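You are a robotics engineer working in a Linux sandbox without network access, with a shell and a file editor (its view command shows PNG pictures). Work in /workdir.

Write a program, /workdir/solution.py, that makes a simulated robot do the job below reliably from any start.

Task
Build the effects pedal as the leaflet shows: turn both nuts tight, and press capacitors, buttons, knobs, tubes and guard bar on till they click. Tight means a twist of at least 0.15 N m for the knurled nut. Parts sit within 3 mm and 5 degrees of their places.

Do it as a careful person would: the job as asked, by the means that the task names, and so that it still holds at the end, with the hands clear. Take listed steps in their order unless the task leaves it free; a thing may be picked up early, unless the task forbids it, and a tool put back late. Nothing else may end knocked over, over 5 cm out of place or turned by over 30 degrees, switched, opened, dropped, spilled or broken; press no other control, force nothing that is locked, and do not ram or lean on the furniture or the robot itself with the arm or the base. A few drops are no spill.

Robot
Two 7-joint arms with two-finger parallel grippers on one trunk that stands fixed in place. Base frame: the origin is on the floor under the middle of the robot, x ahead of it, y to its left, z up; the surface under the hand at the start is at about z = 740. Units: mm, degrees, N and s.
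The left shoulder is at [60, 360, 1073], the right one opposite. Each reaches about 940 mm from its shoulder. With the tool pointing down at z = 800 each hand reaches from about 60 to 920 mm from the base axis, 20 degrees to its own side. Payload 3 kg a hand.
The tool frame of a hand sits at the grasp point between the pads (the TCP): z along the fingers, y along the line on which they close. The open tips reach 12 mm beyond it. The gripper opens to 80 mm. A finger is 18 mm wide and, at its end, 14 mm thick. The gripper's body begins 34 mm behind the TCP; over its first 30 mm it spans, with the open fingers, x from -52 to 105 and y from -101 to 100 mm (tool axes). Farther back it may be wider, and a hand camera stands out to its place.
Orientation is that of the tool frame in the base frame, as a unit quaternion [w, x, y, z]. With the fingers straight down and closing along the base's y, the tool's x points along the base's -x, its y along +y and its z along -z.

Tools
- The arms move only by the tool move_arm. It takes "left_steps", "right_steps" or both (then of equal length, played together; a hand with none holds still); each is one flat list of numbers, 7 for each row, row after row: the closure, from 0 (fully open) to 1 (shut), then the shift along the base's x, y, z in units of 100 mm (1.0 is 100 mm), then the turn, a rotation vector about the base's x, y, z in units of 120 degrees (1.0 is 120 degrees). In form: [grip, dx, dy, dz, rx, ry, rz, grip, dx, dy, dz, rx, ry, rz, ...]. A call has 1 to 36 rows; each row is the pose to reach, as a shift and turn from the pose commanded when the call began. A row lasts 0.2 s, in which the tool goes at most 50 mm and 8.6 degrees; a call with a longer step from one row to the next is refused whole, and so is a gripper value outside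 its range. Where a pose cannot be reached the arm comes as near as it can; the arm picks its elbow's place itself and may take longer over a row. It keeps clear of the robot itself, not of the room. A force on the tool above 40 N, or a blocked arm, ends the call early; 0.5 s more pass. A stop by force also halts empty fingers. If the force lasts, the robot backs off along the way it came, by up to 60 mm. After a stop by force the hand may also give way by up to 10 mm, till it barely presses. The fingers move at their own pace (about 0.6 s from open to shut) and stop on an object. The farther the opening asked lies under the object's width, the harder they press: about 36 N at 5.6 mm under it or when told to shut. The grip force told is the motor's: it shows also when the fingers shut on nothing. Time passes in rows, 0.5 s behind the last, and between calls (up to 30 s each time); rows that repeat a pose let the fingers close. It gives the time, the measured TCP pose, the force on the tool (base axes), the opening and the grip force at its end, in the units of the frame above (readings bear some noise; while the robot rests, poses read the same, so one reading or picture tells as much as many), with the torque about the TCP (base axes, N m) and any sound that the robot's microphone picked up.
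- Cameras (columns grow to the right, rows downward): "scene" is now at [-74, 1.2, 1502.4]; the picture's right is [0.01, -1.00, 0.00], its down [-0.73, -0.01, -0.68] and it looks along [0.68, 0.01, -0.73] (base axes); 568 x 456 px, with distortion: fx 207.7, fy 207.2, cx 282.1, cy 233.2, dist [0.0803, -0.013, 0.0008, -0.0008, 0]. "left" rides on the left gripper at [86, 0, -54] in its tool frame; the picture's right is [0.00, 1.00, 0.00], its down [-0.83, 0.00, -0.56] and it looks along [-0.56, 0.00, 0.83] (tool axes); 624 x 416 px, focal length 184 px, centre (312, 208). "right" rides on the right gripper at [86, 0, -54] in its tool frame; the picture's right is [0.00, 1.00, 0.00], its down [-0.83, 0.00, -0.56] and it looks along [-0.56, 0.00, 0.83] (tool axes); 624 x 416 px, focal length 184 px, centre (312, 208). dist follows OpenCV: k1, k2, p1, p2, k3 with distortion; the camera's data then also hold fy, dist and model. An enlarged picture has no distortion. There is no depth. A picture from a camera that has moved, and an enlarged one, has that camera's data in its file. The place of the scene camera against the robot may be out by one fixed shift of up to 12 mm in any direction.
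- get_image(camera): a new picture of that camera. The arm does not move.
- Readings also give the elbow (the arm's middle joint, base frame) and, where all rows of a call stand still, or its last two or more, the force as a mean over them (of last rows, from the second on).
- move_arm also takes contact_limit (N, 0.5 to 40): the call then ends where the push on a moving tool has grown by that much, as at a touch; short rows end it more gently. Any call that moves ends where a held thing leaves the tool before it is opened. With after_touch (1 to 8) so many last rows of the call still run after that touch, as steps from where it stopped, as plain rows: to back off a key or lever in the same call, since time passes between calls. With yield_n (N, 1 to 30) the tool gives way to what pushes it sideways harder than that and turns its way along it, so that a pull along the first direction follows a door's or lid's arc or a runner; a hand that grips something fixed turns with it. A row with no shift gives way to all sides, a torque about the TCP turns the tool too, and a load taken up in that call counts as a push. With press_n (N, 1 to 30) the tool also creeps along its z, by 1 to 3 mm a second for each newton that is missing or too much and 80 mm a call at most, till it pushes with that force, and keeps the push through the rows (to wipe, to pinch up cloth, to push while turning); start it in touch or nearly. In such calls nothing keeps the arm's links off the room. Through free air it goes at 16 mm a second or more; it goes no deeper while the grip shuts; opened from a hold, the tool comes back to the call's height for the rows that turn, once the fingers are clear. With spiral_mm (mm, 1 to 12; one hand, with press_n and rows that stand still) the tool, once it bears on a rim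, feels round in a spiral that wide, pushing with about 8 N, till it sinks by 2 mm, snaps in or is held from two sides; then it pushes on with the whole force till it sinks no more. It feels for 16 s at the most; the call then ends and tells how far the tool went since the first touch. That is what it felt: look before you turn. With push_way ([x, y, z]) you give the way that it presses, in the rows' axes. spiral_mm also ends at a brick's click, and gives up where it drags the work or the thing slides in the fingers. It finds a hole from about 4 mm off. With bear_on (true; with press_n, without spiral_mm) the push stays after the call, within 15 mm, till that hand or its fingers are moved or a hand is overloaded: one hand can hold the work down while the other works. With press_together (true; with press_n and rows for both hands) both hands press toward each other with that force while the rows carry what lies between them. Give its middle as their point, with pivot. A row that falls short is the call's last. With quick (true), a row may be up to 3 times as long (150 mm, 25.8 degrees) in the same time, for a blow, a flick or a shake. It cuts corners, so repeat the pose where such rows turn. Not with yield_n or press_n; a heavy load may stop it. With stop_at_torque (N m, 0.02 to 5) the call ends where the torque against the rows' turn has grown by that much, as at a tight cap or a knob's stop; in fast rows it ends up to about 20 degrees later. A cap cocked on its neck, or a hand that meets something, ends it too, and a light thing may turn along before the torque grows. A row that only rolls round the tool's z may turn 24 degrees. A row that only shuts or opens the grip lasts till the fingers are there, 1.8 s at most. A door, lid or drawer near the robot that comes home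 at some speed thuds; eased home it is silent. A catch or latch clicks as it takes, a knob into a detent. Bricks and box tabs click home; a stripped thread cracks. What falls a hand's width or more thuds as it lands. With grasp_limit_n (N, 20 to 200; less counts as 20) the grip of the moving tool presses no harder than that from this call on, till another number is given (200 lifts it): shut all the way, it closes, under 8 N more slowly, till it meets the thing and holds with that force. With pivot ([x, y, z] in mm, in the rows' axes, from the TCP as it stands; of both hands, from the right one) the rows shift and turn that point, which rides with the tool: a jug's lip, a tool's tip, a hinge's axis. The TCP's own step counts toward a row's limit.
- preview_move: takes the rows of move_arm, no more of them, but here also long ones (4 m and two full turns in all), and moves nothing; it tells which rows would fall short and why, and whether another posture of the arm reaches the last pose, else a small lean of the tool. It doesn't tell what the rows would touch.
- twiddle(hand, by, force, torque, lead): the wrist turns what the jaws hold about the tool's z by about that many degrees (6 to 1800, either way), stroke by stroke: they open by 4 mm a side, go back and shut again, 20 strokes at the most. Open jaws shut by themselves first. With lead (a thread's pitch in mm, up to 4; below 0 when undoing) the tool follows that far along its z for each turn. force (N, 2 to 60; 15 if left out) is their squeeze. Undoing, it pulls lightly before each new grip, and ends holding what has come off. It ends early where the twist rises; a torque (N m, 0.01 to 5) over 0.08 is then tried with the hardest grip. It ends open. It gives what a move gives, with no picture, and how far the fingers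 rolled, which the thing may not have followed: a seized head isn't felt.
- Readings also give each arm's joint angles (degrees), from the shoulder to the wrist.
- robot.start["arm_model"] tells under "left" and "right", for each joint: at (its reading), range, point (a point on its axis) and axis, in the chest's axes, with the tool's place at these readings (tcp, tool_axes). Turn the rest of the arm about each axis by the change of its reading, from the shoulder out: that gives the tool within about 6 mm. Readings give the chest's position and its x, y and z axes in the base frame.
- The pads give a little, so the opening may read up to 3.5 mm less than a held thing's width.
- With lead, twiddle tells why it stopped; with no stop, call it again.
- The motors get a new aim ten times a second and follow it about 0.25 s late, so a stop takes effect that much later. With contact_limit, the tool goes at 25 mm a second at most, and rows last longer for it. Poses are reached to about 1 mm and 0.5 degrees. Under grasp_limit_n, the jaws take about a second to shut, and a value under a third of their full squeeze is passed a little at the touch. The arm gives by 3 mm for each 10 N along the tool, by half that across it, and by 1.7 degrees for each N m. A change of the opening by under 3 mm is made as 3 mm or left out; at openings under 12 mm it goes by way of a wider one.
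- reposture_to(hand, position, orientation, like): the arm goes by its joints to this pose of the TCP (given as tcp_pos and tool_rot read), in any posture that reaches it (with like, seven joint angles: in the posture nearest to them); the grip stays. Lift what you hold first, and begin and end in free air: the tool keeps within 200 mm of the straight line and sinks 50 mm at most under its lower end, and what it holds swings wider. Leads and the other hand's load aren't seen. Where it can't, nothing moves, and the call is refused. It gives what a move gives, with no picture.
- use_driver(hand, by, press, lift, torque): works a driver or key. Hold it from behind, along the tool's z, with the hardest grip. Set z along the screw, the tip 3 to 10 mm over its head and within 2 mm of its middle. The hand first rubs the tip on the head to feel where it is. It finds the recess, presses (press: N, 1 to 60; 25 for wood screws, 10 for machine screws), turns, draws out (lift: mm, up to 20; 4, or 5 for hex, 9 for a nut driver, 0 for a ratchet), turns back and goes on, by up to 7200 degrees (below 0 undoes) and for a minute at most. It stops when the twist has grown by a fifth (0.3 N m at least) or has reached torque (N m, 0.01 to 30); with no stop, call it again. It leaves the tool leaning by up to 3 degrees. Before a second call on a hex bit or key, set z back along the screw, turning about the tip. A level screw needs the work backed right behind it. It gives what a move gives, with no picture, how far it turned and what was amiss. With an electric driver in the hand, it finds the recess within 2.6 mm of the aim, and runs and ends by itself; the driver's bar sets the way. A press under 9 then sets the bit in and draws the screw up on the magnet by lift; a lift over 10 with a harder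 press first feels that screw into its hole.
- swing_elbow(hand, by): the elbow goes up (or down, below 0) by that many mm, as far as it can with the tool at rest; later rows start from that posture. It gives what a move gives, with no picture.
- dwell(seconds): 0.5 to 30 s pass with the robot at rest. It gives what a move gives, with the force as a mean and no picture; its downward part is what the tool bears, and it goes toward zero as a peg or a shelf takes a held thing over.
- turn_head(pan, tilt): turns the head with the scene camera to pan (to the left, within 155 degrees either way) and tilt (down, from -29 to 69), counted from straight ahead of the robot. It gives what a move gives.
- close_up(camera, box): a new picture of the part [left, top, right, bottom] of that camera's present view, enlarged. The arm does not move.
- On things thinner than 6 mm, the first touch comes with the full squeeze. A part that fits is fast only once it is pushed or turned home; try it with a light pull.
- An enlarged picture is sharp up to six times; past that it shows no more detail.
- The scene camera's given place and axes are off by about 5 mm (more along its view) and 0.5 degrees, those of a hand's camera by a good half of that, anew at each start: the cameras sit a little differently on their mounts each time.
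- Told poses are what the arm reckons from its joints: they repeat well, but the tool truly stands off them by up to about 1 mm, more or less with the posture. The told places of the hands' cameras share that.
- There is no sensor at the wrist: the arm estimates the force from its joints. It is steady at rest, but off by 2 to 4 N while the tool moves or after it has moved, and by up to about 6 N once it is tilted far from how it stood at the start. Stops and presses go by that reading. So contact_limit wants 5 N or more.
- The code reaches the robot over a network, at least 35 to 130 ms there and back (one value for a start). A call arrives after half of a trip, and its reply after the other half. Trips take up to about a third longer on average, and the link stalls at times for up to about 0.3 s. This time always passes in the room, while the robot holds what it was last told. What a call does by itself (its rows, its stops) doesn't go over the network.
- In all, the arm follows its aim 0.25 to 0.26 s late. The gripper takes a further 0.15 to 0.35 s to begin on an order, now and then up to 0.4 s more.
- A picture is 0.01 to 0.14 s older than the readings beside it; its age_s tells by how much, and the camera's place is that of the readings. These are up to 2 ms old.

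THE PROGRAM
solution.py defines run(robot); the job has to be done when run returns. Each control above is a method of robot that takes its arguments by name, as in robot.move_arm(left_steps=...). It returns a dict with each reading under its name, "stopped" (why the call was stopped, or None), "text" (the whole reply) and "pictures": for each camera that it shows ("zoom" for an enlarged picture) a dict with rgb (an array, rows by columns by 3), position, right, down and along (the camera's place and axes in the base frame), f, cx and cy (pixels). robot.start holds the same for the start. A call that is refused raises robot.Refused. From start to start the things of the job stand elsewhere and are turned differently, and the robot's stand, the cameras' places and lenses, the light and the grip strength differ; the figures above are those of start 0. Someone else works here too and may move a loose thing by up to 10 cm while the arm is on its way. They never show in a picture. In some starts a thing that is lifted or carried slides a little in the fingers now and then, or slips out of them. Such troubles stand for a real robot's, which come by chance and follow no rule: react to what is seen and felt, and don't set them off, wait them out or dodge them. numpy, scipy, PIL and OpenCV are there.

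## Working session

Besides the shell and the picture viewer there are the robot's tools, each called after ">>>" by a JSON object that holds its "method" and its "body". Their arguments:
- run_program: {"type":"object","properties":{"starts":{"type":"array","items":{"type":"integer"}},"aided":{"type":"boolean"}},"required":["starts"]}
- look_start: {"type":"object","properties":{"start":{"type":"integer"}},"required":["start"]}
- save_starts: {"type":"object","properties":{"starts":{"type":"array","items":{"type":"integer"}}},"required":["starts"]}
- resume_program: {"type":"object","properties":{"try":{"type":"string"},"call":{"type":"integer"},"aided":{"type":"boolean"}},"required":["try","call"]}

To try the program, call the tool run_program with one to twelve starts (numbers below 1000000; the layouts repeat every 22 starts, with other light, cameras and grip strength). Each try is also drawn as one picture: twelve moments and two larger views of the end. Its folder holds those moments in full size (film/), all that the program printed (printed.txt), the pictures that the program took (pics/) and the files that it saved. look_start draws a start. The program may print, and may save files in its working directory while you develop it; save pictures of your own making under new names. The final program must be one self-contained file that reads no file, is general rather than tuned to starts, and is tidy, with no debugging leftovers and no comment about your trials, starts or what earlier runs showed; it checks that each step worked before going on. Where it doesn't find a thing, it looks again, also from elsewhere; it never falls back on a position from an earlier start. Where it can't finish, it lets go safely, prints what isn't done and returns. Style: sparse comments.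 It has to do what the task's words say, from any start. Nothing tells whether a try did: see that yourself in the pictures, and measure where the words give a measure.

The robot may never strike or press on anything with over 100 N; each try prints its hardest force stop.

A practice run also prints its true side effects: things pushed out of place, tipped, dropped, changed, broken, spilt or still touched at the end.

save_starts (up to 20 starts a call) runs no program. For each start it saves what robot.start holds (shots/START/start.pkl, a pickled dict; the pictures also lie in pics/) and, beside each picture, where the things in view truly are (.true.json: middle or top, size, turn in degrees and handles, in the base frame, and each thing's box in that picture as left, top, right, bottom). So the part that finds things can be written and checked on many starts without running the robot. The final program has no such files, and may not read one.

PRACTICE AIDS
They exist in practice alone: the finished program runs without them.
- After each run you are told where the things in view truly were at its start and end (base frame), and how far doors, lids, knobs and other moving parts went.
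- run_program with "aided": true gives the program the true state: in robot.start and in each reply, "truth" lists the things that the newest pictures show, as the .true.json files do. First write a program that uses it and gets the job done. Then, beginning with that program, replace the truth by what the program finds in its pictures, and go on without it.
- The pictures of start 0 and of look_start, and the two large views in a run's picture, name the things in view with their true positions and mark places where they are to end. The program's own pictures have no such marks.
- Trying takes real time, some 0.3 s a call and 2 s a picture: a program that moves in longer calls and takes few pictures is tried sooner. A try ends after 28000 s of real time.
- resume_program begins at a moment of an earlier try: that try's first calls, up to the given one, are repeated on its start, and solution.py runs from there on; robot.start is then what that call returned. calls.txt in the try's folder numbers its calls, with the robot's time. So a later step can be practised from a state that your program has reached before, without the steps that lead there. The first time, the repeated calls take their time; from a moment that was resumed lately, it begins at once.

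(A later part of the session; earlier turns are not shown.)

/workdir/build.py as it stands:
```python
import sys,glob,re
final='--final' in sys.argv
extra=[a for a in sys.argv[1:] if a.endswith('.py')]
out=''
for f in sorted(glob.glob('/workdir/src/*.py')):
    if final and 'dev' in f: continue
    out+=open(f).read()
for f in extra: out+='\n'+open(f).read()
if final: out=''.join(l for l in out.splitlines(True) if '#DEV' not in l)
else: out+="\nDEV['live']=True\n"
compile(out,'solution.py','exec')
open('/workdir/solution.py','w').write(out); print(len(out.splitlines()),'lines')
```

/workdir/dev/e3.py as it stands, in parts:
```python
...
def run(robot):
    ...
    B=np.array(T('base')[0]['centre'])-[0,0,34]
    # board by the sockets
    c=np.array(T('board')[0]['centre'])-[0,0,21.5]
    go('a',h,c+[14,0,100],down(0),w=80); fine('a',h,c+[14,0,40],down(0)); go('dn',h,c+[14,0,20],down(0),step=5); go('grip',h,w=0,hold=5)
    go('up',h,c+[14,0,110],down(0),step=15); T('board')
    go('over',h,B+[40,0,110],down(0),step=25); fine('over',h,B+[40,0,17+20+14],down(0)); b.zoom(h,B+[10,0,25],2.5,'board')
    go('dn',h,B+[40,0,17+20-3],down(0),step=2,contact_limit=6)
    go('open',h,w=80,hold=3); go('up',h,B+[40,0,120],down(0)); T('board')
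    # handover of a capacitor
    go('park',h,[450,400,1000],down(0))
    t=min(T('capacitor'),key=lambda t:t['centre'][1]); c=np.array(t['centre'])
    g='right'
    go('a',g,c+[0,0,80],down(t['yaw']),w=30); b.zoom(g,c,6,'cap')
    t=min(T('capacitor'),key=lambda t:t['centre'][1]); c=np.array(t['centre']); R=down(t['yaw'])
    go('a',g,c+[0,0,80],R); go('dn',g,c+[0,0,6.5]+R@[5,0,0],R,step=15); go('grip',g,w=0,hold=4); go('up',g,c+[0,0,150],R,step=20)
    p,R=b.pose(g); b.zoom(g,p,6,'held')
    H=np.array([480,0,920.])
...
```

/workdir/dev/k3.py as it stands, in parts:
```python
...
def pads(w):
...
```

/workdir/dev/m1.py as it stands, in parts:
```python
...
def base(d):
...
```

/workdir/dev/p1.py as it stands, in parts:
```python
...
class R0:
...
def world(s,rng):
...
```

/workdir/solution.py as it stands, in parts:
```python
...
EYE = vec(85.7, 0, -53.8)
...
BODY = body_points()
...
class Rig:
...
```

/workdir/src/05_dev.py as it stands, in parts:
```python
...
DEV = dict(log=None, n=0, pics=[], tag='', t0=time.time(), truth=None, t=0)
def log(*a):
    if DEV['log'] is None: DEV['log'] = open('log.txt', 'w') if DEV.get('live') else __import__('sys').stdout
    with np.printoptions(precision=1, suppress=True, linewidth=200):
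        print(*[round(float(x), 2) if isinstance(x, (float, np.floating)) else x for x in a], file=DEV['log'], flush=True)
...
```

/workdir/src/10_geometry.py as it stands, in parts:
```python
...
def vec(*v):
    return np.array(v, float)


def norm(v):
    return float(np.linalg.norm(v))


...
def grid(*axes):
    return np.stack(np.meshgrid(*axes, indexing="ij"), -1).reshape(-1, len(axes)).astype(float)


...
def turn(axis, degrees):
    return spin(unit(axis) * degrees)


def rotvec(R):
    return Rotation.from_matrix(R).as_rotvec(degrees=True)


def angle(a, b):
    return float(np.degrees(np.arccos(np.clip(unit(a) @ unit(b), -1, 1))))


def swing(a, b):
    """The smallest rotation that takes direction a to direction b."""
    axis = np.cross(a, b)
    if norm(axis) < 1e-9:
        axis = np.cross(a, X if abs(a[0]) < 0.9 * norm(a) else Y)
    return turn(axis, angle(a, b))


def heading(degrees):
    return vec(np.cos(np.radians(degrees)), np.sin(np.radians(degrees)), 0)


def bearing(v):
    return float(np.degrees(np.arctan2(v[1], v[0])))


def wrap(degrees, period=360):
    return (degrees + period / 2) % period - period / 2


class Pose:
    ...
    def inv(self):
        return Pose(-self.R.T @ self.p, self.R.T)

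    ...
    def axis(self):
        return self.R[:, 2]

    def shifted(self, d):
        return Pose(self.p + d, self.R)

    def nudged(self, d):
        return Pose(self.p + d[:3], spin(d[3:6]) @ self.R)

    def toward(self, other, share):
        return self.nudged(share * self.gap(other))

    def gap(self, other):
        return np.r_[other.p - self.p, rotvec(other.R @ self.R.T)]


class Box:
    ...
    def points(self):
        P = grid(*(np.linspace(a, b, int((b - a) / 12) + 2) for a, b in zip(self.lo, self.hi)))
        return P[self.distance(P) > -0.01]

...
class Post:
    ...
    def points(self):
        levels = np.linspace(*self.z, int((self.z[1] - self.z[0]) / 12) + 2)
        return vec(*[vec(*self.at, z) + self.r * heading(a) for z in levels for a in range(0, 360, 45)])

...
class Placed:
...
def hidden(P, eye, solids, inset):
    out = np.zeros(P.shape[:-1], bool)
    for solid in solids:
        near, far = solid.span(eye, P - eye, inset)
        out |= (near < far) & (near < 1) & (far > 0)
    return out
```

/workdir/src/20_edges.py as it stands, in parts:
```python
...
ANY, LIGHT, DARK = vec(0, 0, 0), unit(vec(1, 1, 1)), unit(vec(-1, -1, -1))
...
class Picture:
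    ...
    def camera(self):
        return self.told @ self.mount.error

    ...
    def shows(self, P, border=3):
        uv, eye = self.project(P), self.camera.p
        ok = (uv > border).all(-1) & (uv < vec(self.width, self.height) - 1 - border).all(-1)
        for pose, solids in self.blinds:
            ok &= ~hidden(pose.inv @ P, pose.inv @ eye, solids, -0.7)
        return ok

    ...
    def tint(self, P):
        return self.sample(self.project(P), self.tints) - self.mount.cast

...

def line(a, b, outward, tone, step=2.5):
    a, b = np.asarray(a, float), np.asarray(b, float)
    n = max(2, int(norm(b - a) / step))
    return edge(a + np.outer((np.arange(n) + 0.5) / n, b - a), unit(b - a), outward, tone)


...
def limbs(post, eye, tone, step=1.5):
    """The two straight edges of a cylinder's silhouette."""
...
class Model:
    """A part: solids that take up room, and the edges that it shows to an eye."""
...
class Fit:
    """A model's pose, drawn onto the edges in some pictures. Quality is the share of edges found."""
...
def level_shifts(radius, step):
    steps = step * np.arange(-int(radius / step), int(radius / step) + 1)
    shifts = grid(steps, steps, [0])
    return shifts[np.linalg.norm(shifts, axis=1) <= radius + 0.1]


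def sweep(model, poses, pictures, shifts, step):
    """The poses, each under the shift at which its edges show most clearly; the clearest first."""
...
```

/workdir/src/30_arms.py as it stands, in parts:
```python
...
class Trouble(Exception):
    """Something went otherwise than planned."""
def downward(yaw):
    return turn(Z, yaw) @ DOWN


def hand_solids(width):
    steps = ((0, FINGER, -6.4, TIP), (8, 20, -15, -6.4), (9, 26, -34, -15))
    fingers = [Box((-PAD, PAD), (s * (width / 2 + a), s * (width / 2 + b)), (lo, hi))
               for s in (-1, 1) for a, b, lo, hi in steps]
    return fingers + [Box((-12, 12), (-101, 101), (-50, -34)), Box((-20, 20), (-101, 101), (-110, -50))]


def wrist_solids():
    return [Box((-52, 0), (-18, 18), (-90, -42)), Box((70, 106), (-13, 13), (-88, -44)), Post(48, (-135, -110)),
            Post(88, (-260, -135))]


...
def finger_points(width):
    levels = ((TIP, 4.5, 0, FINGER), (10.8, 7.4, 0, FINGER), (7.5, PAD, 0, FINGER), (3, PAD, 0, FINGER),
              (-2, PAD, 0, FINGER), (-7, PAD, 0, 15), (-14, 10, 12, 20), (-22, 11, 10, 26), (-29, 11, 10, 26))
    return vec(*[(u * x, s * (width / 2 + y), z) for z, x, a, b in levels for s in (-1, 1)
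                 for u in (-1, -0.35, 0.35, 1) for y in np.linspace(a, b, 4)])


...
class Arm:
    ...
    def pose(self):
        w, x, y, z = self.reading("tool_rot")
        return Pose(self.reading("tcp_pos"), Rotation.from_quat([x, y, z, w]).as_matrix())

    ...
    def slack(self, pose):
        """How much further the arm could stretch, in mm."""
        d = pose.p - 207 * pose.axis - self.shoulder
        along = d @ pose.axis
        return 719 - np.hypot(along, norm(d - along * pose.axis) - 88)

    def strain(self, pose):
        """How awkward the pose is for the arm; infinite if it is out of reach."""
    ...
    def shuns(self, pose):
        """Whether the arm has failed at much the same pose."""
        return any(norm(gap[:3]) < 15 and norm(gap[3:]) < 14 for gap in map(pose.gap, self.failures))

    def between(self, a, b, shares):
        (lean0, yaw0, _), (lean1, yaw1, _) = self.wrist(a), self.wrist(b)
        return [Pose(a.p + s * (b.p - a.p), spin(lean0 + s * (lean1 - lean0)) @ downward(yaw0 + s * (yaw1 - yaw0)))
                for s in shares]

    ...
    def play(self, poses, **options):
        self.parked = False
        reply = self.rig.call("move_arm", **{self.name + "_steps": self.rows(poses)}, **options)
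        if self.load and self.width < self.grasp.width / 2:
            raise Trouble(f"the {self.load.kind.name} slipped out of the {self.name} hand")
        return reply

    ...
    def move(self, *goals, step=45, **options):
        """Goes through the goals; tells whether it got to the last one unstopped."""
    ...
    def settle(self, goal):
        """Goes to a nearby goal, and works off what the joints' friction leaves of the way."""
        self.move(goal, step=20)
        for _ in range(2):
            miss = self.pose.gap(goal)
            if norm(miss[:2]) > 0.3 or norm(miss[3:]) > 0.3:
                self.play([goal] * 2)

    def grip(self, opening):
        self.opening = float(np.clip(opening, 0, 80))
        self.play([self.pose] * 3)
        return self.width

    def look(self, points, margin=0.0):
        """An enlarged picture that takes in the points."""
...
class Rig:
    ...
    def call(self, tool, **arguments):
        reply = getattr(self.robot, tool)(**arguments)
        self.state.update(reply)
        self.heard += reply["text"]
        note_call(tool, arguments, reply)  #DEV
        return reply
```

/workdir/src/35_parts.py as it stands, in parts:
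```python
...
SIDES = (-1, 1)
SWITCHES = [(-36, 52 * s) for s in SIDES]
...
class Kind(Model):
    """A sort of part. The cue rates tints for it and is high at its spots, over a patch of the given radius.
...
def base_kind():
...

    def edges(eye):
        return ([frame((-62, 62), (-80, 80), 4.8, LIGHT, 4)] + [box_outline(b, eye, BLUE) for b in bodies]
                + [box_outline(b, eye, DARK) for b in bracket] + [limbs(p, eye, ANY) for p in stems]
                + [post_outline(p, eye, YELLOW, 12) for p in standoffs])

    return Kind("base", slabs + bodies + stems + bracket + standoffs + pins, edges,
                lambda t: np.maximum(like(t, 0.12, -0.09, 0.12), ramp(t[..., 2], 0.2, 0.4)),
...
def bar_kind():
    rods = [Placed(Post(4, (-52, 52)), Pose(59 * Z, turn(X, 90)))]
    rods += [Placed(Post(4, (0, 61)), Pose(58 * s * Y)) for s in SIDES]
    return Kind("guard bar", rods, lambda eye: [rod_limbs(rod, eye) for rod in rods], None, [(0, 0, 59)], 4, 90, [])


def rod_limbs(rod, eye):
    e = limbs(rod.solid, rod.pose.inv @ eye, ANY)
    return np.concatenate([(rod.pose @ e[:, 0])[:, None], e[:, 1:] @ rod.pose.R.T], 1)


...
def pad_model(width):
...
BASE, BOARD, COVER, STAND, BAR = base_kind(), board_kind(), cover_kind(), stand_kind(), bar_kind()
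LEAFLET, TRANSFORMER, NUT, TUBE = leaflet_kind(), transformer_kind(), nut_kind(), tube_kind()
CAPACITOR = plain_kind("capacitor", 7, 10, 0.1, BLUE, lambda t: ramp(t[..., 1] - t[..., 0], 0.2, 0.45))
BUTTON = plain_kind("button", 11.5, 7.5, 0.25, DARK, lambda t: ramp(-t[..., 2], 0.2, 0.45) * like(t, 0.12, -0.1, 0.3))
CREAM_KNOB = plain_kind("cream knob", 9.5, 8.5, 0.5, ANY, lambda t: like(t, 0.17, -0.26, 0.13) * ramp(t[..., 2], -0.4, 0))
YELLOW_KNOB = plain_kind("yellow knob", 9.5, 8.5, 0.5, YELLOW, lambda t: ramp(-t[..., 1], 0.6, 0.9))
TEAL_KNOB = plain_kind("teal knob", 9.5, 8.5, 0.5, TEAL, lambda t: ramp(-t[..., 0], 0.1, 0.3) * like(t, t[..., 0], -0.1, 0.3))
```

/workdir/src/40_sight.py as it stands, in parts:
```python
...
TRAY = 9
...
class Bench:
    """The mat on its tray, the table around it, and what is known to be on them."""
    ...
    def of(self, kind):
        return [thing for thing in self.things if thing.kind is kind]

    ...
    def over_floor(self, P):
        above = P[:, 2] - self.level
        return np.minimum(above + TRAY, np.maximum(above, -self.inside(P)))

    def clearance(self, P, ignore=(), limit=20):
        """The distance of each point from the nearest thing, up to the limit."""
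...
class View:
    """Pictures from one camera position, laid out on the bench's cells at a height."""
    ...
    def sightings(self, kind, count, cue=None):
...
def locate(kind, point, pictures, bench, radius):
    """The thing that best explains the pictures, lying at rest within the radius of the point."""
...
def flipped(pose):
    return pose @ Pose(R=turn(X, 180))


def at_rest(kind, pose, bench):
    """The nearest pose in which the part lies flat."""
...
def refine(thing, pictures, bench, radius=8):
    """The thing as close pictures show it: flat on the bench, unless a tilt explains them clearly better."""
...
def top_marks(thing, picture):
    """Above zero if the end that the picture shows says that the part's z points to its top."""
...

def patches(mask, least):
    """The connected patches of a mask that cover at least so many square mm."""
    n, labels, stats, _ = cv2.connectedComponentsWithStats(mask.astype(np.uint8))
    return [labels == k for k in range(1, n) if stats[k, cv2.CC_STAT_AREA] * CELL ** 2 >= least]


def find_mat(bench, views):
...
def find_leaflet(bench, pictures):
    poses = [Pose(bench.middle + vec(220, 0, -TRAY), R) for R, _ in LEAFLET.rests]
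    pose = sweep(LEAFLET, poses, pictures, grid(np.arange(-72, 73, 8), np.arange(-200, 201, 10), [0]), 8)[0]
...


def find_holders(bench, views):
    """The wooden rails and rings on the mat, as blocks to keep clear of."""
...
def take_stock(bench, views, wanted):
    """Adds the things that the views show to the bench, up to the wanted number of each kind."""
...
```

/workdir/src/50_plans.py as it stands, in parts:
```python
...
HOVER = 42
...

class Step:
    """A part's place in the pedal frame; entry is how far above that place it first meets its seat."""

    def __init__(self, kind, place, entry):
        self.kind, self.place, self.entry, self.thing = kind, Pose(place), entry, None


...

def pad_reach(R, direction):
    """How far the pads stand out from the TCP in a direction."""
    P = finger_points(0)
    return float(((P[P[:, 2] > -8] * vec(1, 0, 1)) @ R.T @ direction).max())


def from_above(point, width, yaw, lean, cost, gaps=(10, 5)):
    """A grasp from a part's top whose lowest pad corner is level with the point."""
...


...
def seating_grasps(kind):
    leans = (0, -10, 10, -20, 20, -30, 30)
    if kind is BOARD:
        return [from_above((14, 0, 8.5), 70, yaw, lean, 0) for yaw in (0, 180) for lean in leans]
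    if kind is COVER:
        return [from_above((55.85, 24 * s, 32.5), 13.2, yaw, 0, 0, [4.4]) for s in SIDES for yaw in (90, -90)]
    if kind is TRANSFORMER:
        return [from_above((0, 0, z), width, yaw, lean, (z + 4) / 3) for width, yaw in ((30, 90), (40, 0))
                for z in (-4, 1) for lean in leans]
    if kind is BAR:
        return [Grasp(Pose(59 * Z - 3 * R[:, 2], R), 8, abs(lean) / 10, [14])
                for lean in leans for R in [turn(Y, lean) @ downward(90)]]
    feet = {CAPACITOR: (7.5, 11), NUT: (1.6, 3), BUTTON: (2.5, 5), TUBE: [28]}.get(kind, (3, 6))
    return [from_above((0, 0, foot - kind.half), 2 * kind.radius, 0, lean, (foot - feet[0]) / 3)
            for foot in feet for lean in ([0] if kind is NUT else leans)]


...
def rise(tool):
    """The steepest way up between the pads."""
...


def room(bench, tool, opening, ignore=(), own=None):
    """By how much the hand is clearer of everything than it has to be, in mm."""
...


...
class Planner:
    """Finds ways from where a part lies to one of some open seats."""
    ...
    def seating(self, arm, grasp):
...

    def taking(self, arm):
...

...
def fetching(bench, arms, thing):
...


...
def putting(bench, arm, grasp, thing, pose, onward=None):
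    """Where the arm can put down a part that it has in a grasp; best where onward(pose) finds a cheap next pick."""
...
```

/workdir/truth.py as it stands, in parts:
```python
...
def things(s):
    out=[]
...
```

View /tmp/a.png

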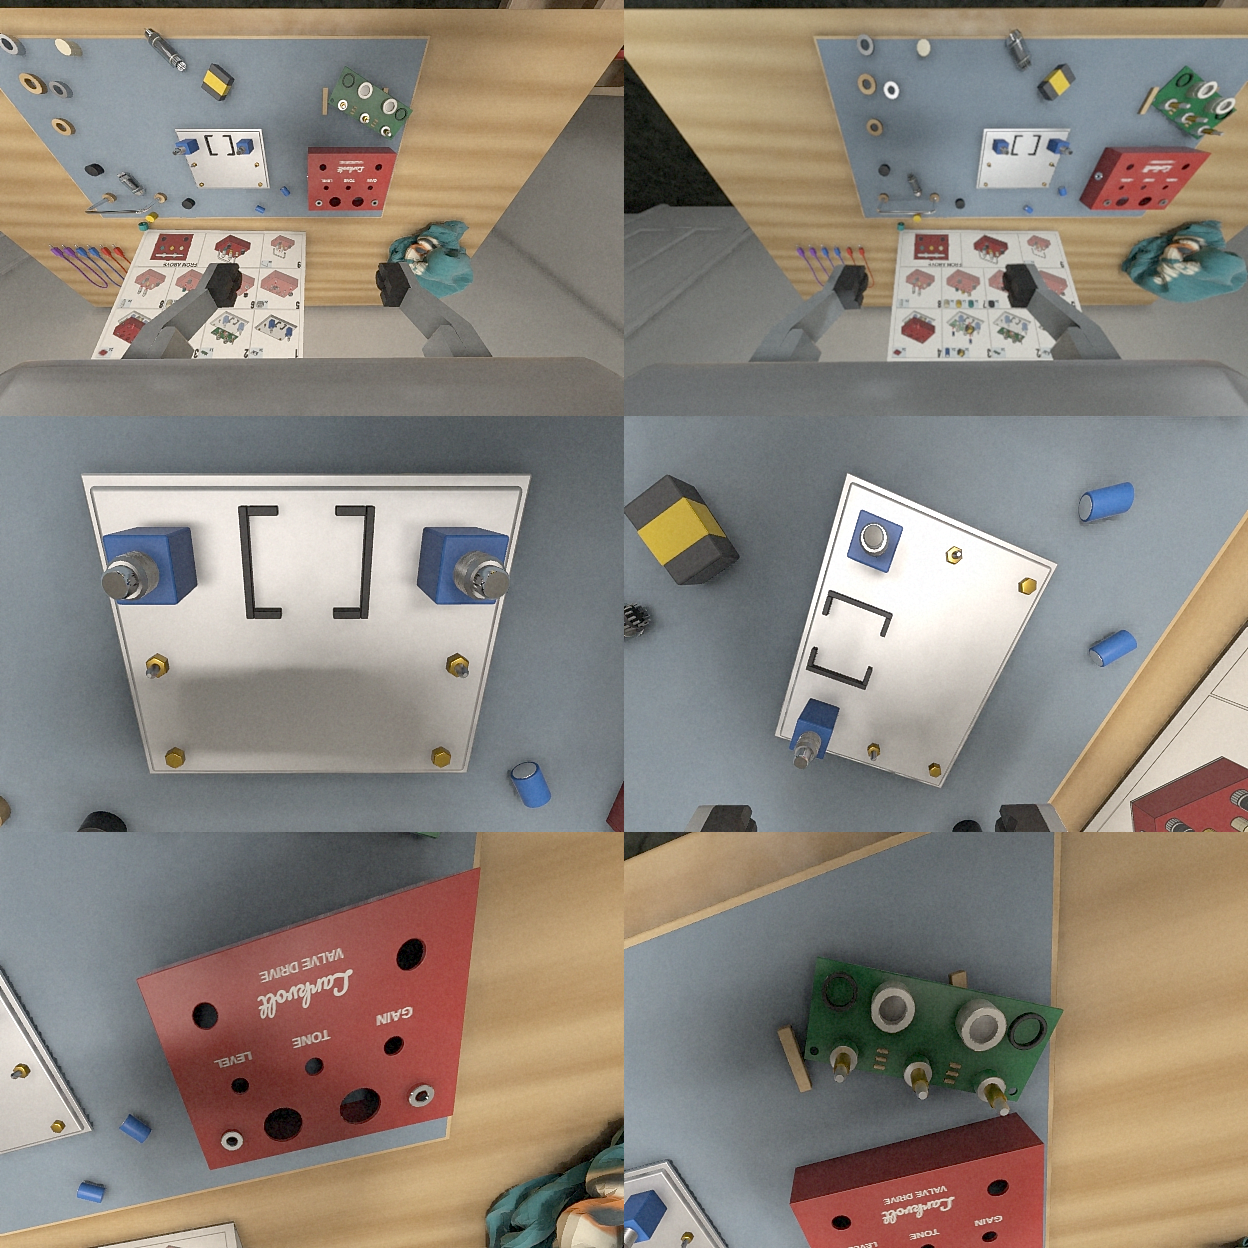

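```bash
cd /workdir; python - <<'E'
import re
def sub(f,a,b,n=1):
    s=open(f).read(); assert s.count(a)>=1,(f,a); open(f,'w').write(s.replace(a,b) if n==0 else s.replace(a,b,n))
# compound helper
sub('src/20_edges.py','def line(a, b, outward','''def moved(edges, pose):
    return np.concatenate([(pose @ edges[:, 0])[:, None], edges[:, 1:3] @ pose.R.T, edges[:, 3:]], 1)


def line(a, b, outward''')
sub('src/35_parts.py','''    return Kind("guard bar", rods, lambda eye: [rod_limbs(rod, eye) for rod in rods], None, [(0, 0, 59)], 4, 90, [])


def rod_limbs(rod, eye):
    e = limbs(rod.solid, rod.pose.inv @ eye, ANY)
    return np.concatenate([(rod.pose @ e[:, 0])[:, None], e[:, 1:] @ rod.pose.R.T], 1)
''','''
    def edges(eye):
        return [moved(limbs(rod.solid, rod.pose.inv @ eye, ANY), rod.pose) for rod in rods]

    return Kind("guard bar", rods, edges, None, [(0, 0, 59)], 4, 90, [])
''')
s=open('src/50_plans.py').read()
a=s.index('class Step:'); b=s.index('def pad_reach')
s=s[:a]+'''class Seat:
    """A part's place on its host; entry is how far above that place it first meets the host."""

    def __init__(self, kind, host, place, entry):
        self.kind, self.host, self.place, self.entry, self.thing = kind, host, Pose(place), entry, None


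def leaflet_steps():
    steps = [(BOARD, BASE, [(26, 0, 17)], 10),
             (TRANSFORMER, BASE, [(-34, 0, 24)], 6.5),
             (CAPACITOR, BOARD, [(14, 53 * s, 12) for s in SIDES], 5),
             (COVER, BASE, [(0, 0, 5)], 63),
             (NUT, BASE, [(*at, 52) for at in SWITCHES], 21),
             (BUTTON, BASE, [(*at, 68.5) for at in SWITCHES], 7),
             (CREAM_KNOB, BOARD, [(-19, 44, 40)], 11),
             (YELLOW_KNOB, BOARD, [(-19, 0, 40)], 11),
             (TEAL_KNOB, BOARD, [(-19, -44, 40)], 11),
             (TUBE, BOARD, [(14, 24 * s, 42) for s in SIDES], 15),
             (BAR, COVER, [(40, 0, 39)], 8)]
    return [Seat(kind, host, place, entry) for kind, host, places, entry in steps for place in places]


'''+s[b:]
s=s.replace('''        return [from_above((55.85, 24 * s, 32.5), 13.2, yaw, 0, 0, [4.4]) for s in SIDES for yaw in (90, -90)]
''','''        return [from_above((40, 0, 34.5), 30, yaw, lean, 0, [4]) for yaw in (0, 180) for lean in (0, -8, 8, -16, 16)]
''')
open('src/50_plans.py','w').write(s)
E
cat > dev/p2.py <<'E'
from p1 import *
rig=Rig(R0(0)); bench,B=world(0,np.random.default_rng(0))
bench.of(BOARD)[0].pose=Pose(B+vec(26,0,17))
for g in seating_grasps(TRANSFORMER):
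    tool=Pose(B+vec(-34,0,24))@g.hold
    f=tool@finger_points(round(g.width+4.4)); b=tool@BODY
    cf=bench.clearance(f); cb=bench.clearance(b)
    if abs(angle(tool.axis,-Z))<11: print(g.width,round(g.cost,1),(tool.p-B).round(1),cf.min().round(1),(f[cf.argmin()]-B).round(0),cb.min().round(1),(b[cb.argmin()]-B).round(0))
E
cd dev; sed -i 's/^if __name__.*/if 0:/' p1.py; python p2.py
```

```text
30 0.0 [-34.    0.   32.1] 0.9 [ 3.  3. 46.] 6.1 [-40.  52.  74.]
30 1.0 [-34.    0.   32.7] -1.0 [ 9. -0. 55.] 7.6 [10. -6. 66.]
30 1.0 [-34.    0.   32.7] -1.0 [ 9.  0. 55.] 2.7 [-40.  47.  67.]
30 1.7 [-34.    0.   37.1] 1.3 [ 9.  4. 59.] 11.1 [-40.  52.  79.]
30 2.7 [-34.    0.   37.7] 0.5 [ 9. -0. 60.] 12.2 [10. -6. 71.]
30 2.7 [-34.    0.   37.7] 0.5 [ 9.  0. 60.] 4.2 [-40.  59.  70.]
40 0.0 [-34.    0.   32.1] -1.6 [-38. -48.  54.] -1.8 [-34. -53.  66.]
40 1.0 [-34.    0.   32.7] -1.5 [-34. -48.  55.] -0.0 [-40. -53.  66.]
40 1.0 [-34.    0.   32.7] -1.5 [-34. -48.  55.] 0.1 [-39. -53.  68.]
40 1.7 [-34.    0.   37.1] 0.1 [-38. -48.  59.] 3.1 [-34. -53.  71.]
40 2.7 [-34.    0.   37.7] 0.1 [-35. -48.  67.] 3.2 [-40. -53.  71.]
40 2.7 [-34.    0.   37.7] 0.5 [-34. -48.  60.] 5.1 [-28. -53.  71.]
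```

```bash
cd /workdir; python - <<'E'
def sub(f,a,b):
    s=open(f).read(); assert s.count(a)==1,(f,a,s.count(a)); open(f,'w').write(s.replace(a,b))
sub('src/50_plans.py','''(z + 4) / 3) for width, yaw in ((30, 90), (40, 0))
                for z in (-4, 1) for lean in leans]''','''z / 4) for width, yaw in ((30, 90), (40, 0))
                for z in (0, 3, 5) for lean in leans]''')
sub('src/40_sight.py','''def patches(mask, least):''','''def aligned(kind, pose, reference):
    """Of the poses that look like this one, the nearest to the reference."""
    if kind.round:
        sign = 1 if kind is TUBE else np.sign(pose.axis @ reference.axis)
        return Pose(pose.p, swing(reference.axis, sign * pose.axis) @ reference.R)
    axes = [X, Y, Z] if kind is TRANSFORMER else [Z] if kind in (STAND, BAR) else []
    return min([pose] + [pose @ Pose(R=turn(axis, 180)) for axis in axes], key=lambda p: norm(p.gap(reference)[3:]))


def mat_tint(picture, P):
    """The mat is the bluest large area on the table."""
    tints = picture.tint(P[picture.shows(P)]) + picture.mount.cast
    blue = tints[:, 1] - tints[:, 0]
    return np.median(tints[blue > np.percentile(blue, 80) - 0.12], 0) * vec(1, 1, 0)


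def patches(mask, least):''')
E
cat > src/60_moves.py <<'E'


# ---------------------------------------------------------------- getting about

TABLE = 740


class Lost(Trouble):
    """Things are no longer where they were seen."""


class Mover:
    """Takes the hands through free air."""

    def __init__(self, robot):
        self.rig = Rig(robot)
        self.arms = self.rig.arms
        self.bench = Bench(vec(600, 0, TABLE + TRAY))

    def leeway(self, arm, tool):
        """By how much the hand and its load would be clear of the bench and the other hand."""
        bench, other = self.bench, self.rig.other(arm)
        opening = arm.width if arm.load else arm.opening
        P = tool @ np.vstack([BODY, finger_points(round(opening))])
        least = room(bench, tool, opening, [arm.load])
        if arm.load:
            load = tool @ arm.in_hand @ arm.load.kind.points
            least = min(least, bench.over_floor(load).min(), bench.clearance(load, [arm.load]).min())
            P = np.vstack([P, load])
        if norm(other.pose.p - tool.p) < 420:
            P = other.pose.inv @ P
            least = min(least, *(solid.distance(P).min() - 10 for solid in hand_solids(other.width) + wrist_solids()))
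        return least

    def routes(self, arm, goal):
        start, level = arm.pose, self.bench.level
        yield [goal]
        for back in (0, 70, 150):
            for height in (0, 120, 170, 240):
                top = max(start.p[2], goal.p[2], level + height)
                a, b = (Pose((*pose.p[:2], top), pose.R) for pose in (start, goal))
                yield [a, b, goal] if not back else [a, a.shifted(-back * X), b.shifted(-back * X), b, goal]
                if back:
                    yield [a, arm.between(a, b, [0.5])[0].shifted(back * (X if a.p[0] + b.p[0] < 800 else -X)), b, goal]

    def route(self, arm, goal):
        enough = min(14, self.leeway(arm, arm.pose) - 0.5, self.leeway(arm, goal) - 0.5)
        best = -np.inf, None
        for stops in self.routes(arm, goal):
            least, path = np.inf, arm.path(stops, 14)
            for pose in path:
                ends = min(norm(pose.p - arm.pose.p), norm(pose.p - goal.p))
                least = min(least, self.leeway(arm, pose) - max(enough, min(ends / 5, 14)),
                            (arm.slack(pose) + 5) / 5, (520 - arm.slack(pose)) / 5)
                if least <= best[0]:
                    break
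            best = max(best, (least, stops), key=lambda option: option[0])
            if least >= 0:
                break
        if best[0] < 0: log('tight route', best[0], enough)  #DEV
        return best[1]

    def travel(self, arm, goal):
        if arm.move(*self.route(arm, goal), step=32 if arm.load else 45):
            return
        if not self.rig.state["stopped"] and arm.move(goal, step=20):
            return
        arm.failures.append(goal)
        raise Trouble(f"the {arm.name} arm did not get to its place")

    def park(self, arm):
        if not arm.parked:
            self.travel(arm, Pose((400, arm.side * 450, self.bench.level + 300), downward(0)))
            arm.parked = True

    def go(self, arm, goal):
        self.park(self.rig.other(arm))
        self.travel(arm, goal)

    def vantage(self, points, distance, sides=None, own=()):
        """An arm and a pose from which its camera sees the points well; from one of some sides, if they are given."""
        centre, options = points.mean(0), []
        for arm in self.arms:
            for side in range(0, 360, 20):
                off = min((abs(wrap(side - wanted)) for wanted in sides), default=0) if sides else 0
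                for slope, scale in grid((42, 55, 70), (1, 1.25, 1.6)):
                    eye = centre + scale * distance * turn(heading(side - 90), slope) @ heading(side)
                    for lean in (0, 15):
                        R = turn(heading(side + 90), lean) @ downward(side + 180)
                        tool = Pose(eye - R @ EYE, R)
                        cost = (arm.strain(tool) + off / 12 + 4 * (scale - 1) + abs(slope - (45 if sides else 58)) / 14
                                + 1.5 * arm.parked + norm(tool.p - arm.pose.p) / 400 + lean / 15)
                        options.append((cost, arm, tool, eye))
        best = np.inf, None, None
        blinds = [Placed(solid, t.pose) for t in self.bench.things if t not in own and t.kind.big for solid in t.kind.opaque]
        for cost, arm, tool, eye in sorted(options, key=lambda option: option[0]):
            if cost >= best[0]:
                break
            if not arm.load and not arm.shuns(tool) and room(self.bench, tool, 80) > 12:
                cost += 12 * hidden(points, eye, blinds, 0).mean()
                best = min(best, (cost, arm, tool), key=lambda option: option[0])
        if not best[1]:
            raise Trouble("no place to look from")
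        return best[1:]

    def view(self, points, distance, margin, sides=None, own=()):
        arm, tool = self.vantage(points, distance, sides, own)
        arm.opening = 80
        self.go(arm, tool)
        return arm.look(points, margin)
E
cat > src/65_watch.py <<'E'


# ---------------------------------------------------------------- keeping track


class Watcher(Mover):
    """Keeps the picture of the bench up to date."""

    def __init__(self, robot):
        super().__init__(robot)
        self.seats = leaflet_steps()
        self.base = None

    @property
    def pedal(self):
        return [self.base] + [seat.thing for seat in self.seats if seat.thing]

    def member(self, kind):
        return next(thing for thing in self.pedal if thing.kind is kind)

    def place(self, seat):
        return self.member(seat.host).pose @ seat.place

    def pedal_model(self):
        members = [(thing.kind, self.base.pose.inv @ thing.pose) for thing in self.pedal]
        return Model([Placed(solid, pose) for kind, pose in members for solid in kind.opaque],
                     lambda eye: [moved(np.concatenate(kind.edges(pose.inv @ eye)), pose) for kind, pose in members])

    def move_pedal(self, pose):
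        shift = pose @ self.base.pose.inv
        for thing in self.pedal:
            thing.pose = shift @ thing.pose

    def sight_pedal(self, picture, radius=6):
        """Takes the pedal's place from a picture; tells whether the picture shows it."""
        model, pose = self.pedal_model(), self.base.pose
        poses = [pose.nudged(vec(0, 0, 0, 0, 0, yaw)) for yaw in np.arange(-radius, radius + 1, 3)]
        starts = [pose, sweep(model, poses, [picture], level_shifts(radius, 2), 2)[0]]
        fit = max((Fit(model, start, [picture], (4, 4, 1.5, 0.4, 0.4, 3), (3, 2, 1.2, 0.8, 0.5)) for start in starts),
                  key=lambda f: f.quality)
        log('pedal', picture.id, fit.quality, fit.seen, pose.gap(fit.pose))  #DEV
        if fit.quality > 0.4:
            self.move_pedal(fit.pose)
        return fit.quality > 0.4

    def sight_load(self, arm):
        """Takes the load's place between the pads from a picture."""
        kind, tool = arm.load.kind, arm.pose
        picture = arm.look(tool @ arm.in_hand @ kind.points, 6)
        expected = tool @ arm.in_hand
        tilts = [Pose(tool.p, turn(tool.R[:, 1], a)) @ Pose(-tool.p) @ expected for a in (0, -5, 5, -10, 10, -18, 18, -28, 28)]
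        steps = np.arange(-8, 8.1, 1.6)
        starts = [expected] + sweep(kind, tilts, [picture], grid(steps, [0], steps) @ tool.R.T, 1.6)[:2]
        spread = (3, 3, 3, 4, 4, 4) if kind.big else (2, 0.4, 2, 1.5, 8, 3)
        fits = [Fit(kind, tool.inv @ start, [picture], spread, (2.5, 1.5, 0.9, 0.6, 0.4), held=True) for start in starts]
        fit = max(fits, key=lambda f: f.quality - 0.05 * (f is not fits[0]))
        log('load', picture.id, [round(f.quality, 2) for f in fits], fit.seen, arm.in_hand.gap(aligned(kind, fit.pose, arm.in_hand)))  #DEV
        if fit.quality > 0.35:
            arm.in_hand = aligned(kind, fit.pose, arm.in_hand)
        return fit.quality

    def set_camera(self, arm):
        """Learns how the camera sits on the hand from where it shows the open pads."""
        picture = arm.look(arm.pose @ grid((-9, 9), (-55, 55), (-7, 12)), 4)
        picture.blinds, model, steps = (), pad_model(arm.width), np.arange(-8, 8.1, 1.25)
        start = sweep(model, [picture.tool], [picture], grid(steps, steps, steps), 1.25)[0]
        fit = Fit(model, start, [picture], (4, 4, 4, 0.2, 0.2, 0.2), (1.5, 1, 0.6, 0.5))
        log('pads', arm.name, fit.quality, picture.tool.gap(fit.pose))  #DEV
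        if fit.quality > 0.75:
            arm.mount.error = picture.told.inv @ picture.tool @ fit.pose.inv @ picture.camera
        return fit.quality > 0.75

    def level_camera(self, arm):
        """Turns the camera about the pads till the base lies level; gives the base's pose."""
        for yaw in (0, -25 * arm.side, 25 * arm.side):
            R = downward(yaw)
            self.go(arm, Pose(self.base.pose.p + vec(-55, 0, 200) - R @ EYE, R))
            if self.set_camera(arm):
                break
        picture = arm.look(self.base.points, 18)
        start = locate(BASE, self.base.pose.p, [picture], self.bench, 20).pose
        fit = Fit(BASE, start, [picture], (5, 5, 5, 1.5, 1.5, 2), (4, 3, 2, 1.2, 0.8, 0.6))
        if fit.quality < 0.4:
            raise Lost("the base is not where it seemed to be")
        tool = picture.tool.p
        level = Pose(tool, swing(fit.pose.axis, Z)) @ Pose(-tool)
        arm.mount.error = picture.told.inv @ level @ picture.camera
        log('level', arm.name, fit.quality, (level @ fit.pose).p, rotvec(level.R))  #DEV
        return level @ fit.pose

    def find_pedal(self):
        """Looks over the table for the pedal."""
        kind = COVER if self.base and any(thing.kind is COVER for thing in self.pedal) else BASE
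        for x, y in ((480, 200), (620, 180), (380, 260), (560, 330)):
            found = []
            for arm in self.arms:
                self.travel(arm, Pose((x, arm.side * y, self.bench.level + 330), downward(0)))
            for arm in self.arms:
                picture = arm.look(grid((x - 110, x + 360), (-220, 220), [self.bench.level]))
                if not arm.mount.cast.any():
                    arm.mount.cast = mat_tint(picture, self.bench.cells[::6, ::6].reshape(-1, 3))
                found += View([picture], self.bench).sightings(kind, 4)
            log('find', [(round(t.score, 2), t.pose.p.round()) for t in found])  #DEV
            best = max(found, key=lambda thing: thing.score, default=None)
            if best and best.score > 0.4:
                return best
        raise Trouble("the pedal's base is nowhere to be seen")

    def set_up(self):
        self.base = self.find_pedal()
        self.base.fixed, self.bench.things = True, [self.base]
        poses = [self.level_camera(arm) for arm in self.arms]
        self.base.pose = poses[0].toward(poses[1], 0.5)
        self.bench = Bench(self.base.pose.p.copy())
        self.bench.things = [self.base]
        self.survey()

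    def stations(self):
        """Places to look from, each with the part of the bench that it is for."""
        x, y, _ = self.bench.middle
        for ahead, aside, height, yaw in ((-65, 170, 310, 0), (90, 230, 260, 0), (-150, 60, 290, -20), (20, 330, 280, -50)):
            yield [(arm, Pose((np.clip(x + ahead, 330, 780), y + arm.side * aside, self.bench.level + height),
                              downward(yaw * arm.side))) for arm in self.arms]

    def survey(self, needed=None):
        """Finds the loose parts afresh, from more places if one of the needed kinds is short."""
        bench, loads = self.bench, [arm.load for arm in self.arms]
        first = not bench.of(LEAFLET)
        wanted = {STAND: 1}
        for seat in self.seats:
            wanted[seat.kind] = wanted.get(seat.kind, 0) + 1
        del wanted[BAR]
        known = bench.things
        found = [thing for thing in known if thing.fixed or thing in loads]
        for places in self.stations():
            tiles, wide = [], []
            for arm, tool in places:
                if arm.load or np.isinf(arm.strain(tool)):
                    continue
                arm.opening = 80
                self.go(arm, tool)
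                if first:
                    wide.append(arm.look(tool @ grid([0], (-900, 900), [0])))
                    arm.mount.cast = mat_tint(wide[-1], bench.middle + grid(range(-130, 131, 10), range(-250, 251, 10), [0]))
                tiles.append([arm.look(bench.middle + grid(xs, arm.side * vec(*ys), [0]))
                              for xs in ((-240, -5), (-35, 215)) for ys in ((-60, 180), (150, 400))])
            bench.things = found
            if first:
                found.append(find_leaflet(bench, wide))
                found[-1].fixed = True
                find_mat(bench, [View(pictures, bench, 0) for pictures in tiles])
            views = [View(pictures, bench) for pictures in tiles]
            take_stock(bench, views, wanted)
            if first:
                for holder in find_holders(bench, views):
                    holder.fixed = True
                    found.append(holder)
            first = False
            log('stock', *[f'{t.kind.name[:5]} {t.score:.2f} {t.pose.p.round()}' for t in found if not t.fixed])  #DEV
            if all(len(bench.of(kind)) >= wanted[kind] for kind in needed or wanted):
                break

    def blinded(self, picture, own):
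        """The picture, less what other things hide."""
        picture.blinds = [*picture.blinds, *((t.pose, t.kind.opaque) for t in self.bench.things
                                             if t.kind.big and t not in own and t.kind.edges)]
        return picture

    def update(self, thing, pictures, radius=8):
        """Takes a thing's place from close pictures."""
        stand = self.bench.of(STAND)[0] if thing.kind is BAR else None
        seen = refine(stand or thing, [self.blinded(p, [thing, stand]) for p in pictures], self.bench, radius)
        log('see', thing.kind.name, [p.id for p in pictures], seen.score, seen.pose.p, (stand or thing).pose.gap(aligned(seen.kind, seen.pose, (stand or thing).pose)), 'tilt', angle(seen.pose.axis, Z))  #DEV
        if seen.score < 0.4:
            raise Lost(f"the {thing.kind.name} is not where it was seen")
        if stand:
            stand.pose = aligned(STAND, seen.pose, stand.pose)
            thing.pose = stand.pose.shifted(3 * Z)
        else:
            thing.pose = aligned(thing.kind, seen.pose, thing.pose)

    def inspect(self, thing):
        """Makes sure of a thing from close by: where it lies, which end is its top, and what lies next to it."""
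        kind, bench = thing.kind, self.bench
        own = [thing] + bench.of(STAND) * (kind is BAR)
        ends = [bearing(s * thing.pose.axis) + a for s in SIDES for a in (-25, 25)]
        plain = kind.round and kind not in (TUBE, NUT)
        sides = ends if plain and abs(thing.pose.axis[2]) < 0.6 else None
        distance = 130 + 0.9 * kind.size
        pictures = [self.view(thing.points, distance, 14 if kind.big else 32, sides, own)]
        self.update(thing, pictures, 10)
        marks = top_marks(thing, pictures[0]) if plain else 1
        if abs(marks) < 0.5 or norm(thing.pose.gap(at_rest(kind, thing.pose, bench))[3:]) > 3 and not kind.big:
            first = bearing(pictures[0].camera.p - thing.pose.p)
            ends = [bearing(s * thing.pose.axis) + a for s in SIDES for a in (-30, 0, 30)]
            sides = [side for side in ends if abs(wrap(side - first)) > 40] if abs(marks) < 0.5 else [first - 80, first + 80]
            pictures.append(self.view(thing.points, distance, 25, sides, own))
            self.update(thing, pictures)
            marks = sum(top_marks(thing, picture) for picture in pictures) if plain else 1
        log('marks', marks)  #DEV
        if marks < 0:
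            thing.pose = flipped(thing.pose)
        for other in bench.things:
            if other not in own and not other.fixed and other.kind.cue and other.distance(thing.points).min() < 45:
                fit = Fit(other.kind, other.pose, pictures[:1], (2, 2, 0.5, 2, 2, 3), (2.5, 1.5, 1))
                if fit.quality > 0.55 and fit.seen > 0.4:
                    other.pose = fit.pose
        thing.inspected = True
E
cat > src/70_job.py <<'E'


# ---------------------------------------------------------------- the job


class Job(Watcher):
    def planner(self, kind):
        seats = [self.place(seat) for seat in self.seats if seat.kind is kind and not seat.thing]
        return Planner(self.bench, self.arms, kind, seats)

    def lower(self, arm, goal, way, limit=7):
        """Goes along a way to the goal, gently; gives how far short of it a touch stopped the hand."""
        arm.move(goal, step=4, contact_limit=limit)
        return float((goal.p - arm.pose.p) @ way)

    def pick(self, thing, reach):
        arm, up = reach.arm, rise(reach.tool)
        arm.opening = reach.opening
        self.go(arm, reach.tool.shifted(HOVER * up))
        before = thing.pose
        shown = self.bench.of(STAND)[0] if thing.kind is BAR else thing
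        self.update(thing, [arm.look(shown.points, 10)], 6)
        if norm(before.gap(thing.pose)[:3]) > 7 or norm(before.gap(thing.pose)[3:]) > 12:
            thing.inspected = False
            raise Trouble(f"the {thing.kind.name} has moved")
        tool = thing.pose @ before.inv @ reach.tool
        clear = min(HOVER, thing.bounds[1][2] - (tool @ finger_points(0))[:, 2].min() + 4)
        arm.move(tool.shifted(HOVER * up), step=10)
        arm.settle(tool.shifted(clear * up))
        short = self.lower(arm, tool, -up)
        log('pick', thing.kind.name, arm.name, 'short', short, arm.pose.gap(tool))  #DEV
        if short > 3:
            arm.move(tool.shifted(HOVER * up), step=10)
            thing.inspected = False
            arm.failures.append(reach.tool)
            raise Trouble(f"the fingers met something beside the {thing.kind.name}")
        self.take(arm, thing, reach.grasp)
        arm.move(arm.pose.shifted(8 * up), step=5)
        arm.move(tool.shifted(HOVER * up), step=12)

    def take(self, arm, thing, grasp):
        opening = arm.opening
        if not -4.5 < arm.grip(0) - grasp.width < 3:
            width = arm.width
            arm.grip(opening)
            arm.move(arm.pose.shifted(HOVER * rise(arm.pose)), step=10)
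            raise Lost(f"the fingers shut at {width:.0f} mm on the {thing.kind.name}")
        in_hand = arm.pose.inv @ thing.pose
        in_hand.p[1] = grasp.hold.inv.p[1]
        arm.load, arm.grasp, arm.in_hand = thing, grasp, in_hand
        self.bench.things.remove(thing)

    def let_go(self, arm, gap):
        thing, arm.load = arm.load, None
        thing.pose = arm.pose @ arm.in_hand
        self.bench.things.append(thing)
        arm.grip(arm.grasp.width + gap)

    def hand_over(self, giver, grasp):
        """The giver holds the part out aslant, and the other hand takes it by its top."""
        taker, thing = self.rig.other(giver), giver.load
        centre = vec(np.clip(self.bench.middle[0] - 130, 470, 560), 0, self.bench.level + 150)
        R = turn(X, 45 * giver.side) @ downward(90 * giver.side)
        held = Pose(centre, R) @ grasp.hold.inv
        held = min((held @ Pose(R=turn(Z, a)) for a in (0, 180)),
                   key=lambda pose: (pose @ giver.grasp.hold).axis[2])
        self.go(giver, held @ giver.grasp.hold)
        self.sight_load(giver)
        thing.pose = aligned(thing.kind, giver.pose @ giver.in_hand, Pose(centre, R) @ grasp.hold.inv)
        tool = thing.pose @ grasp.hold
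        back = thing.kind.half + 22
        taker.opening = grasp.width + 14
        self.travel(taker, tool.shifted((back + 50) * thing.pose.axis))
        taker.move(tool.shifted(back * thing.pose.axis), step=15)
        picture = taker.look(thing.points, 8)
        fit = Fit(thing.kind, thing.pose, [picture], (1.5, 1.5, 1.5, 1, 1, 1), (3, 2, 1.2, 0.8, 0.5))
        log('handover', picture.id, fit.quality, fit.seen, thing.pose.gap(fit.pose))  #DEV
        if fit.quality > 0.35:
            thing.pose = aligned(thing.kind, fit.pose, thing.pose)
        tool = thing.pose @ grasp.hold
        taker.settle(tool.shifted((thing.kind.half + 3) * thing.pose.axis))
        self.lower(taker, tool, -thing.pose.axis)
        taker.settle(tool)
        self.bench.things.append(thing)
        self.take(taker, thing, grasp)
        giver.load = None
        giver.grip(giver.grasp.width + 14)
        DEV['tag'] = 'handed'; taker.look(thing.points, 30)  #DEV
        giver.move(giver.pose.shifted(-70 * giver.pose.axis), step=20)
        self.park(giver)
        return taker

    def line_up(self, arm):
        """Brings the load just over a seat; gives that seat and the part's pose in it."""
        kind = arm.load.kind
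        reach = self.planner(kind).seating(arm, arm.grasp)
        if not reach:
            raise Trouble(f"the {arm.name} hand can't bring the {kind.name} to its place")
        seat = min((s for s in self.seats if s.kind is kind and not s.thing), key=lambda s: norm(self.place(s).p - reach.pose.p))
        attitude = self.place(seat).inv @ reach.pose
        over = (seat.entry + 14) * Z
        self.go(arm, reach.pose.shifted(over + 20 * Z) @ arm.in_hand.inv)
        arm.move(reach.pose.shifted(over) @ arm.in_hand.inv, step=10)
        self.sight_load(arm)
        picture = arm.look(self.member(seat.host).points if kind.big else reach.pose.p, 10 if kind.big else 55)
        picture.blinds.append((arm.pose @ arm.in_hand, kind.solids))
        if not self.sight_pedal(picture):
            raise Lost("the pedal is not where it was")
        return seat, self.place(seat) @ attitude

    def mount(self, arm):
        thing = arm.load
        kind = thing.kind
        seat, pose = self.line_up(arm)
        tool = pose @ arm.in_hand.inv
        arm.move(tool.shifted((seat.entry + 14) * Z), step=10)
        arm.settle(tool.shifted((seat.entry + 2) * Z))
        self.rig.heard = ""
        short = self.lower(arm, tool.shifted(-3 * Z), -Z) - 3
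        log('lower', kind.name, 'above seat', short, arm.pose.gap(tool))  #DEV
        DEV['tag'] = 'touch'; arm.look(pose.p, 25 if not kind.big else 80)  #DEV
        if kind is NUT:
            for _ in range(3):
                arm.grip(arm.grasp.width + 4.4) if False else None
                reply = self.rig.call("twiddle", hand=arm.name, by=1800, lead=1.9, torque=0.25)
                log('nut above', (arm.pose.p - tool.p))  #DEV
                if "twist" in reply["text"] or "tight" in reply["text"]:
                    break
        elif kind not in (BOARD, COVER, TRANSFORMER):
            if short > seat.entry - 2:
                arm.play([arm.pose] * 3, press_n=25, spiral_mm=3, push_way=[0, 0, -1])
            else:
                arm.play([arm.pose] * 6, press_n=25, push_way=[0, 0, -1])
            log('pressed', kind.name, 'above seat', (arm.pose.p - tool.p))  #DEV
        self.let_go(arm, 4.4)
        thing.pose, thing.fixed, seat.thing = pose, True, thing
        arm.move(arm.pose.shifted(HOVER * Z), step=10)
        DEV['tag'] = 'done'; picture = arm.look(thing.points, 15)  #DEV
        picture = self.blinded(picture, [thing]); fit = Fit(kind, pose, [picture], (2, 2, 4, 4, 4, 4)); log('check', picture.id, kind.name, fit.quality, fit.seen, pose.gap(aligned(kind, fit.pose, pose)))  #DEV

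    def carry(self, thing, planner):
        """Moves a part to where it can be taken for its seat."""
        reach = fetching(self.bench, self.arms, thing)
        if not reach:
            raise Trouble(f"there is no way to take the {thing.kind.name}")
        spot = putting(self.bench, reach.arm, reach.grasp, thing, reach.pose, lambda pose: planner.pick(thing, pose))
        if not spot:
            raise Trouble(f"there is no place for the {thing.kind.name}")
        self.pick(thing, reach)
        self.put_down(reach.arm, spot)

    def put_down(self, arm, spot):
        thing = arm.load
        self.go(arm, spot.pose.shifted(HOVER * Z) @ arm.in_hand.inv)
        self.sight_load(arm)
        tool = spot.pose @ arm.in_hand.inv
        arm.move(tool.shifted(8 * Z), step=12)
        self.lower(arm, tool.shifted(-2 * Z), -Z)
        self.let_go(arm, 8)
        thing.inspected = False
        arm.move(arm.pose.shifted(HOVER * rise(arm.pose)), step=12)

    def fit_one(self, kind):
        loose = [thing for thing in self.bench.of(kind) if not thing.fixed]
        if not loose:
            raise Lost(f"no {kind.name} has been found")
        thing = max(loose, key=lambda t: t.score + t.inspected)
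        if not thing.inspected:
            self.inspect(thing)
        planner = self.planner(kind)
        reach = planner.pick(thing, thing.pose)
        log('PLAN', kind.name, thing.pose.p, reach and (reach.arm.name, round(reach.cost, 1), reach.opening))  #DEV
        if not reach or reach.cost > 14:
            return self.carry(thing, planner)
        lying = planner.lying(thing.pose)
        self.pick(thing, reach)
        arm = reach.arm
        if lying:
            arm = self.hand_over(arm, planner.taking(self.rig.other(arm)).grasp)
        self.mount(arm)

    def work(self):
        self.set_up()
        for seat in self.seats:
            for _ in range(5):
                if sum(not s.thing for s in self.seats if s.kind is seat.kind) > sum(
                        s.kind is seat.kind for s in self.seats[self.seats.index(seat) + 1:]):
                    try:
                        self.fit_one(seat.kind)
                    except Trouble as trouble:
                        log('TROUBLE', trouble)  #DEV
                        for arm in self.arms:
                            if arm.load and arm.width < 3:
                                arm.load = None
                            if arm.load:
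                                raise
                        if isinstance(trouble, Lost) or "slipped" in str(trouble):
                            self.survey([seat.kind] if seat.kind is not BAR else [STAND])
        for arm in self.arms:
            self.park(arm)


def run(robot):
    job = Job(robot)
    try:
        job.work()
    except Trouble as trouble:
        print("Not done:", trouble)
E
python build.py
```

```text
1889 lines
```

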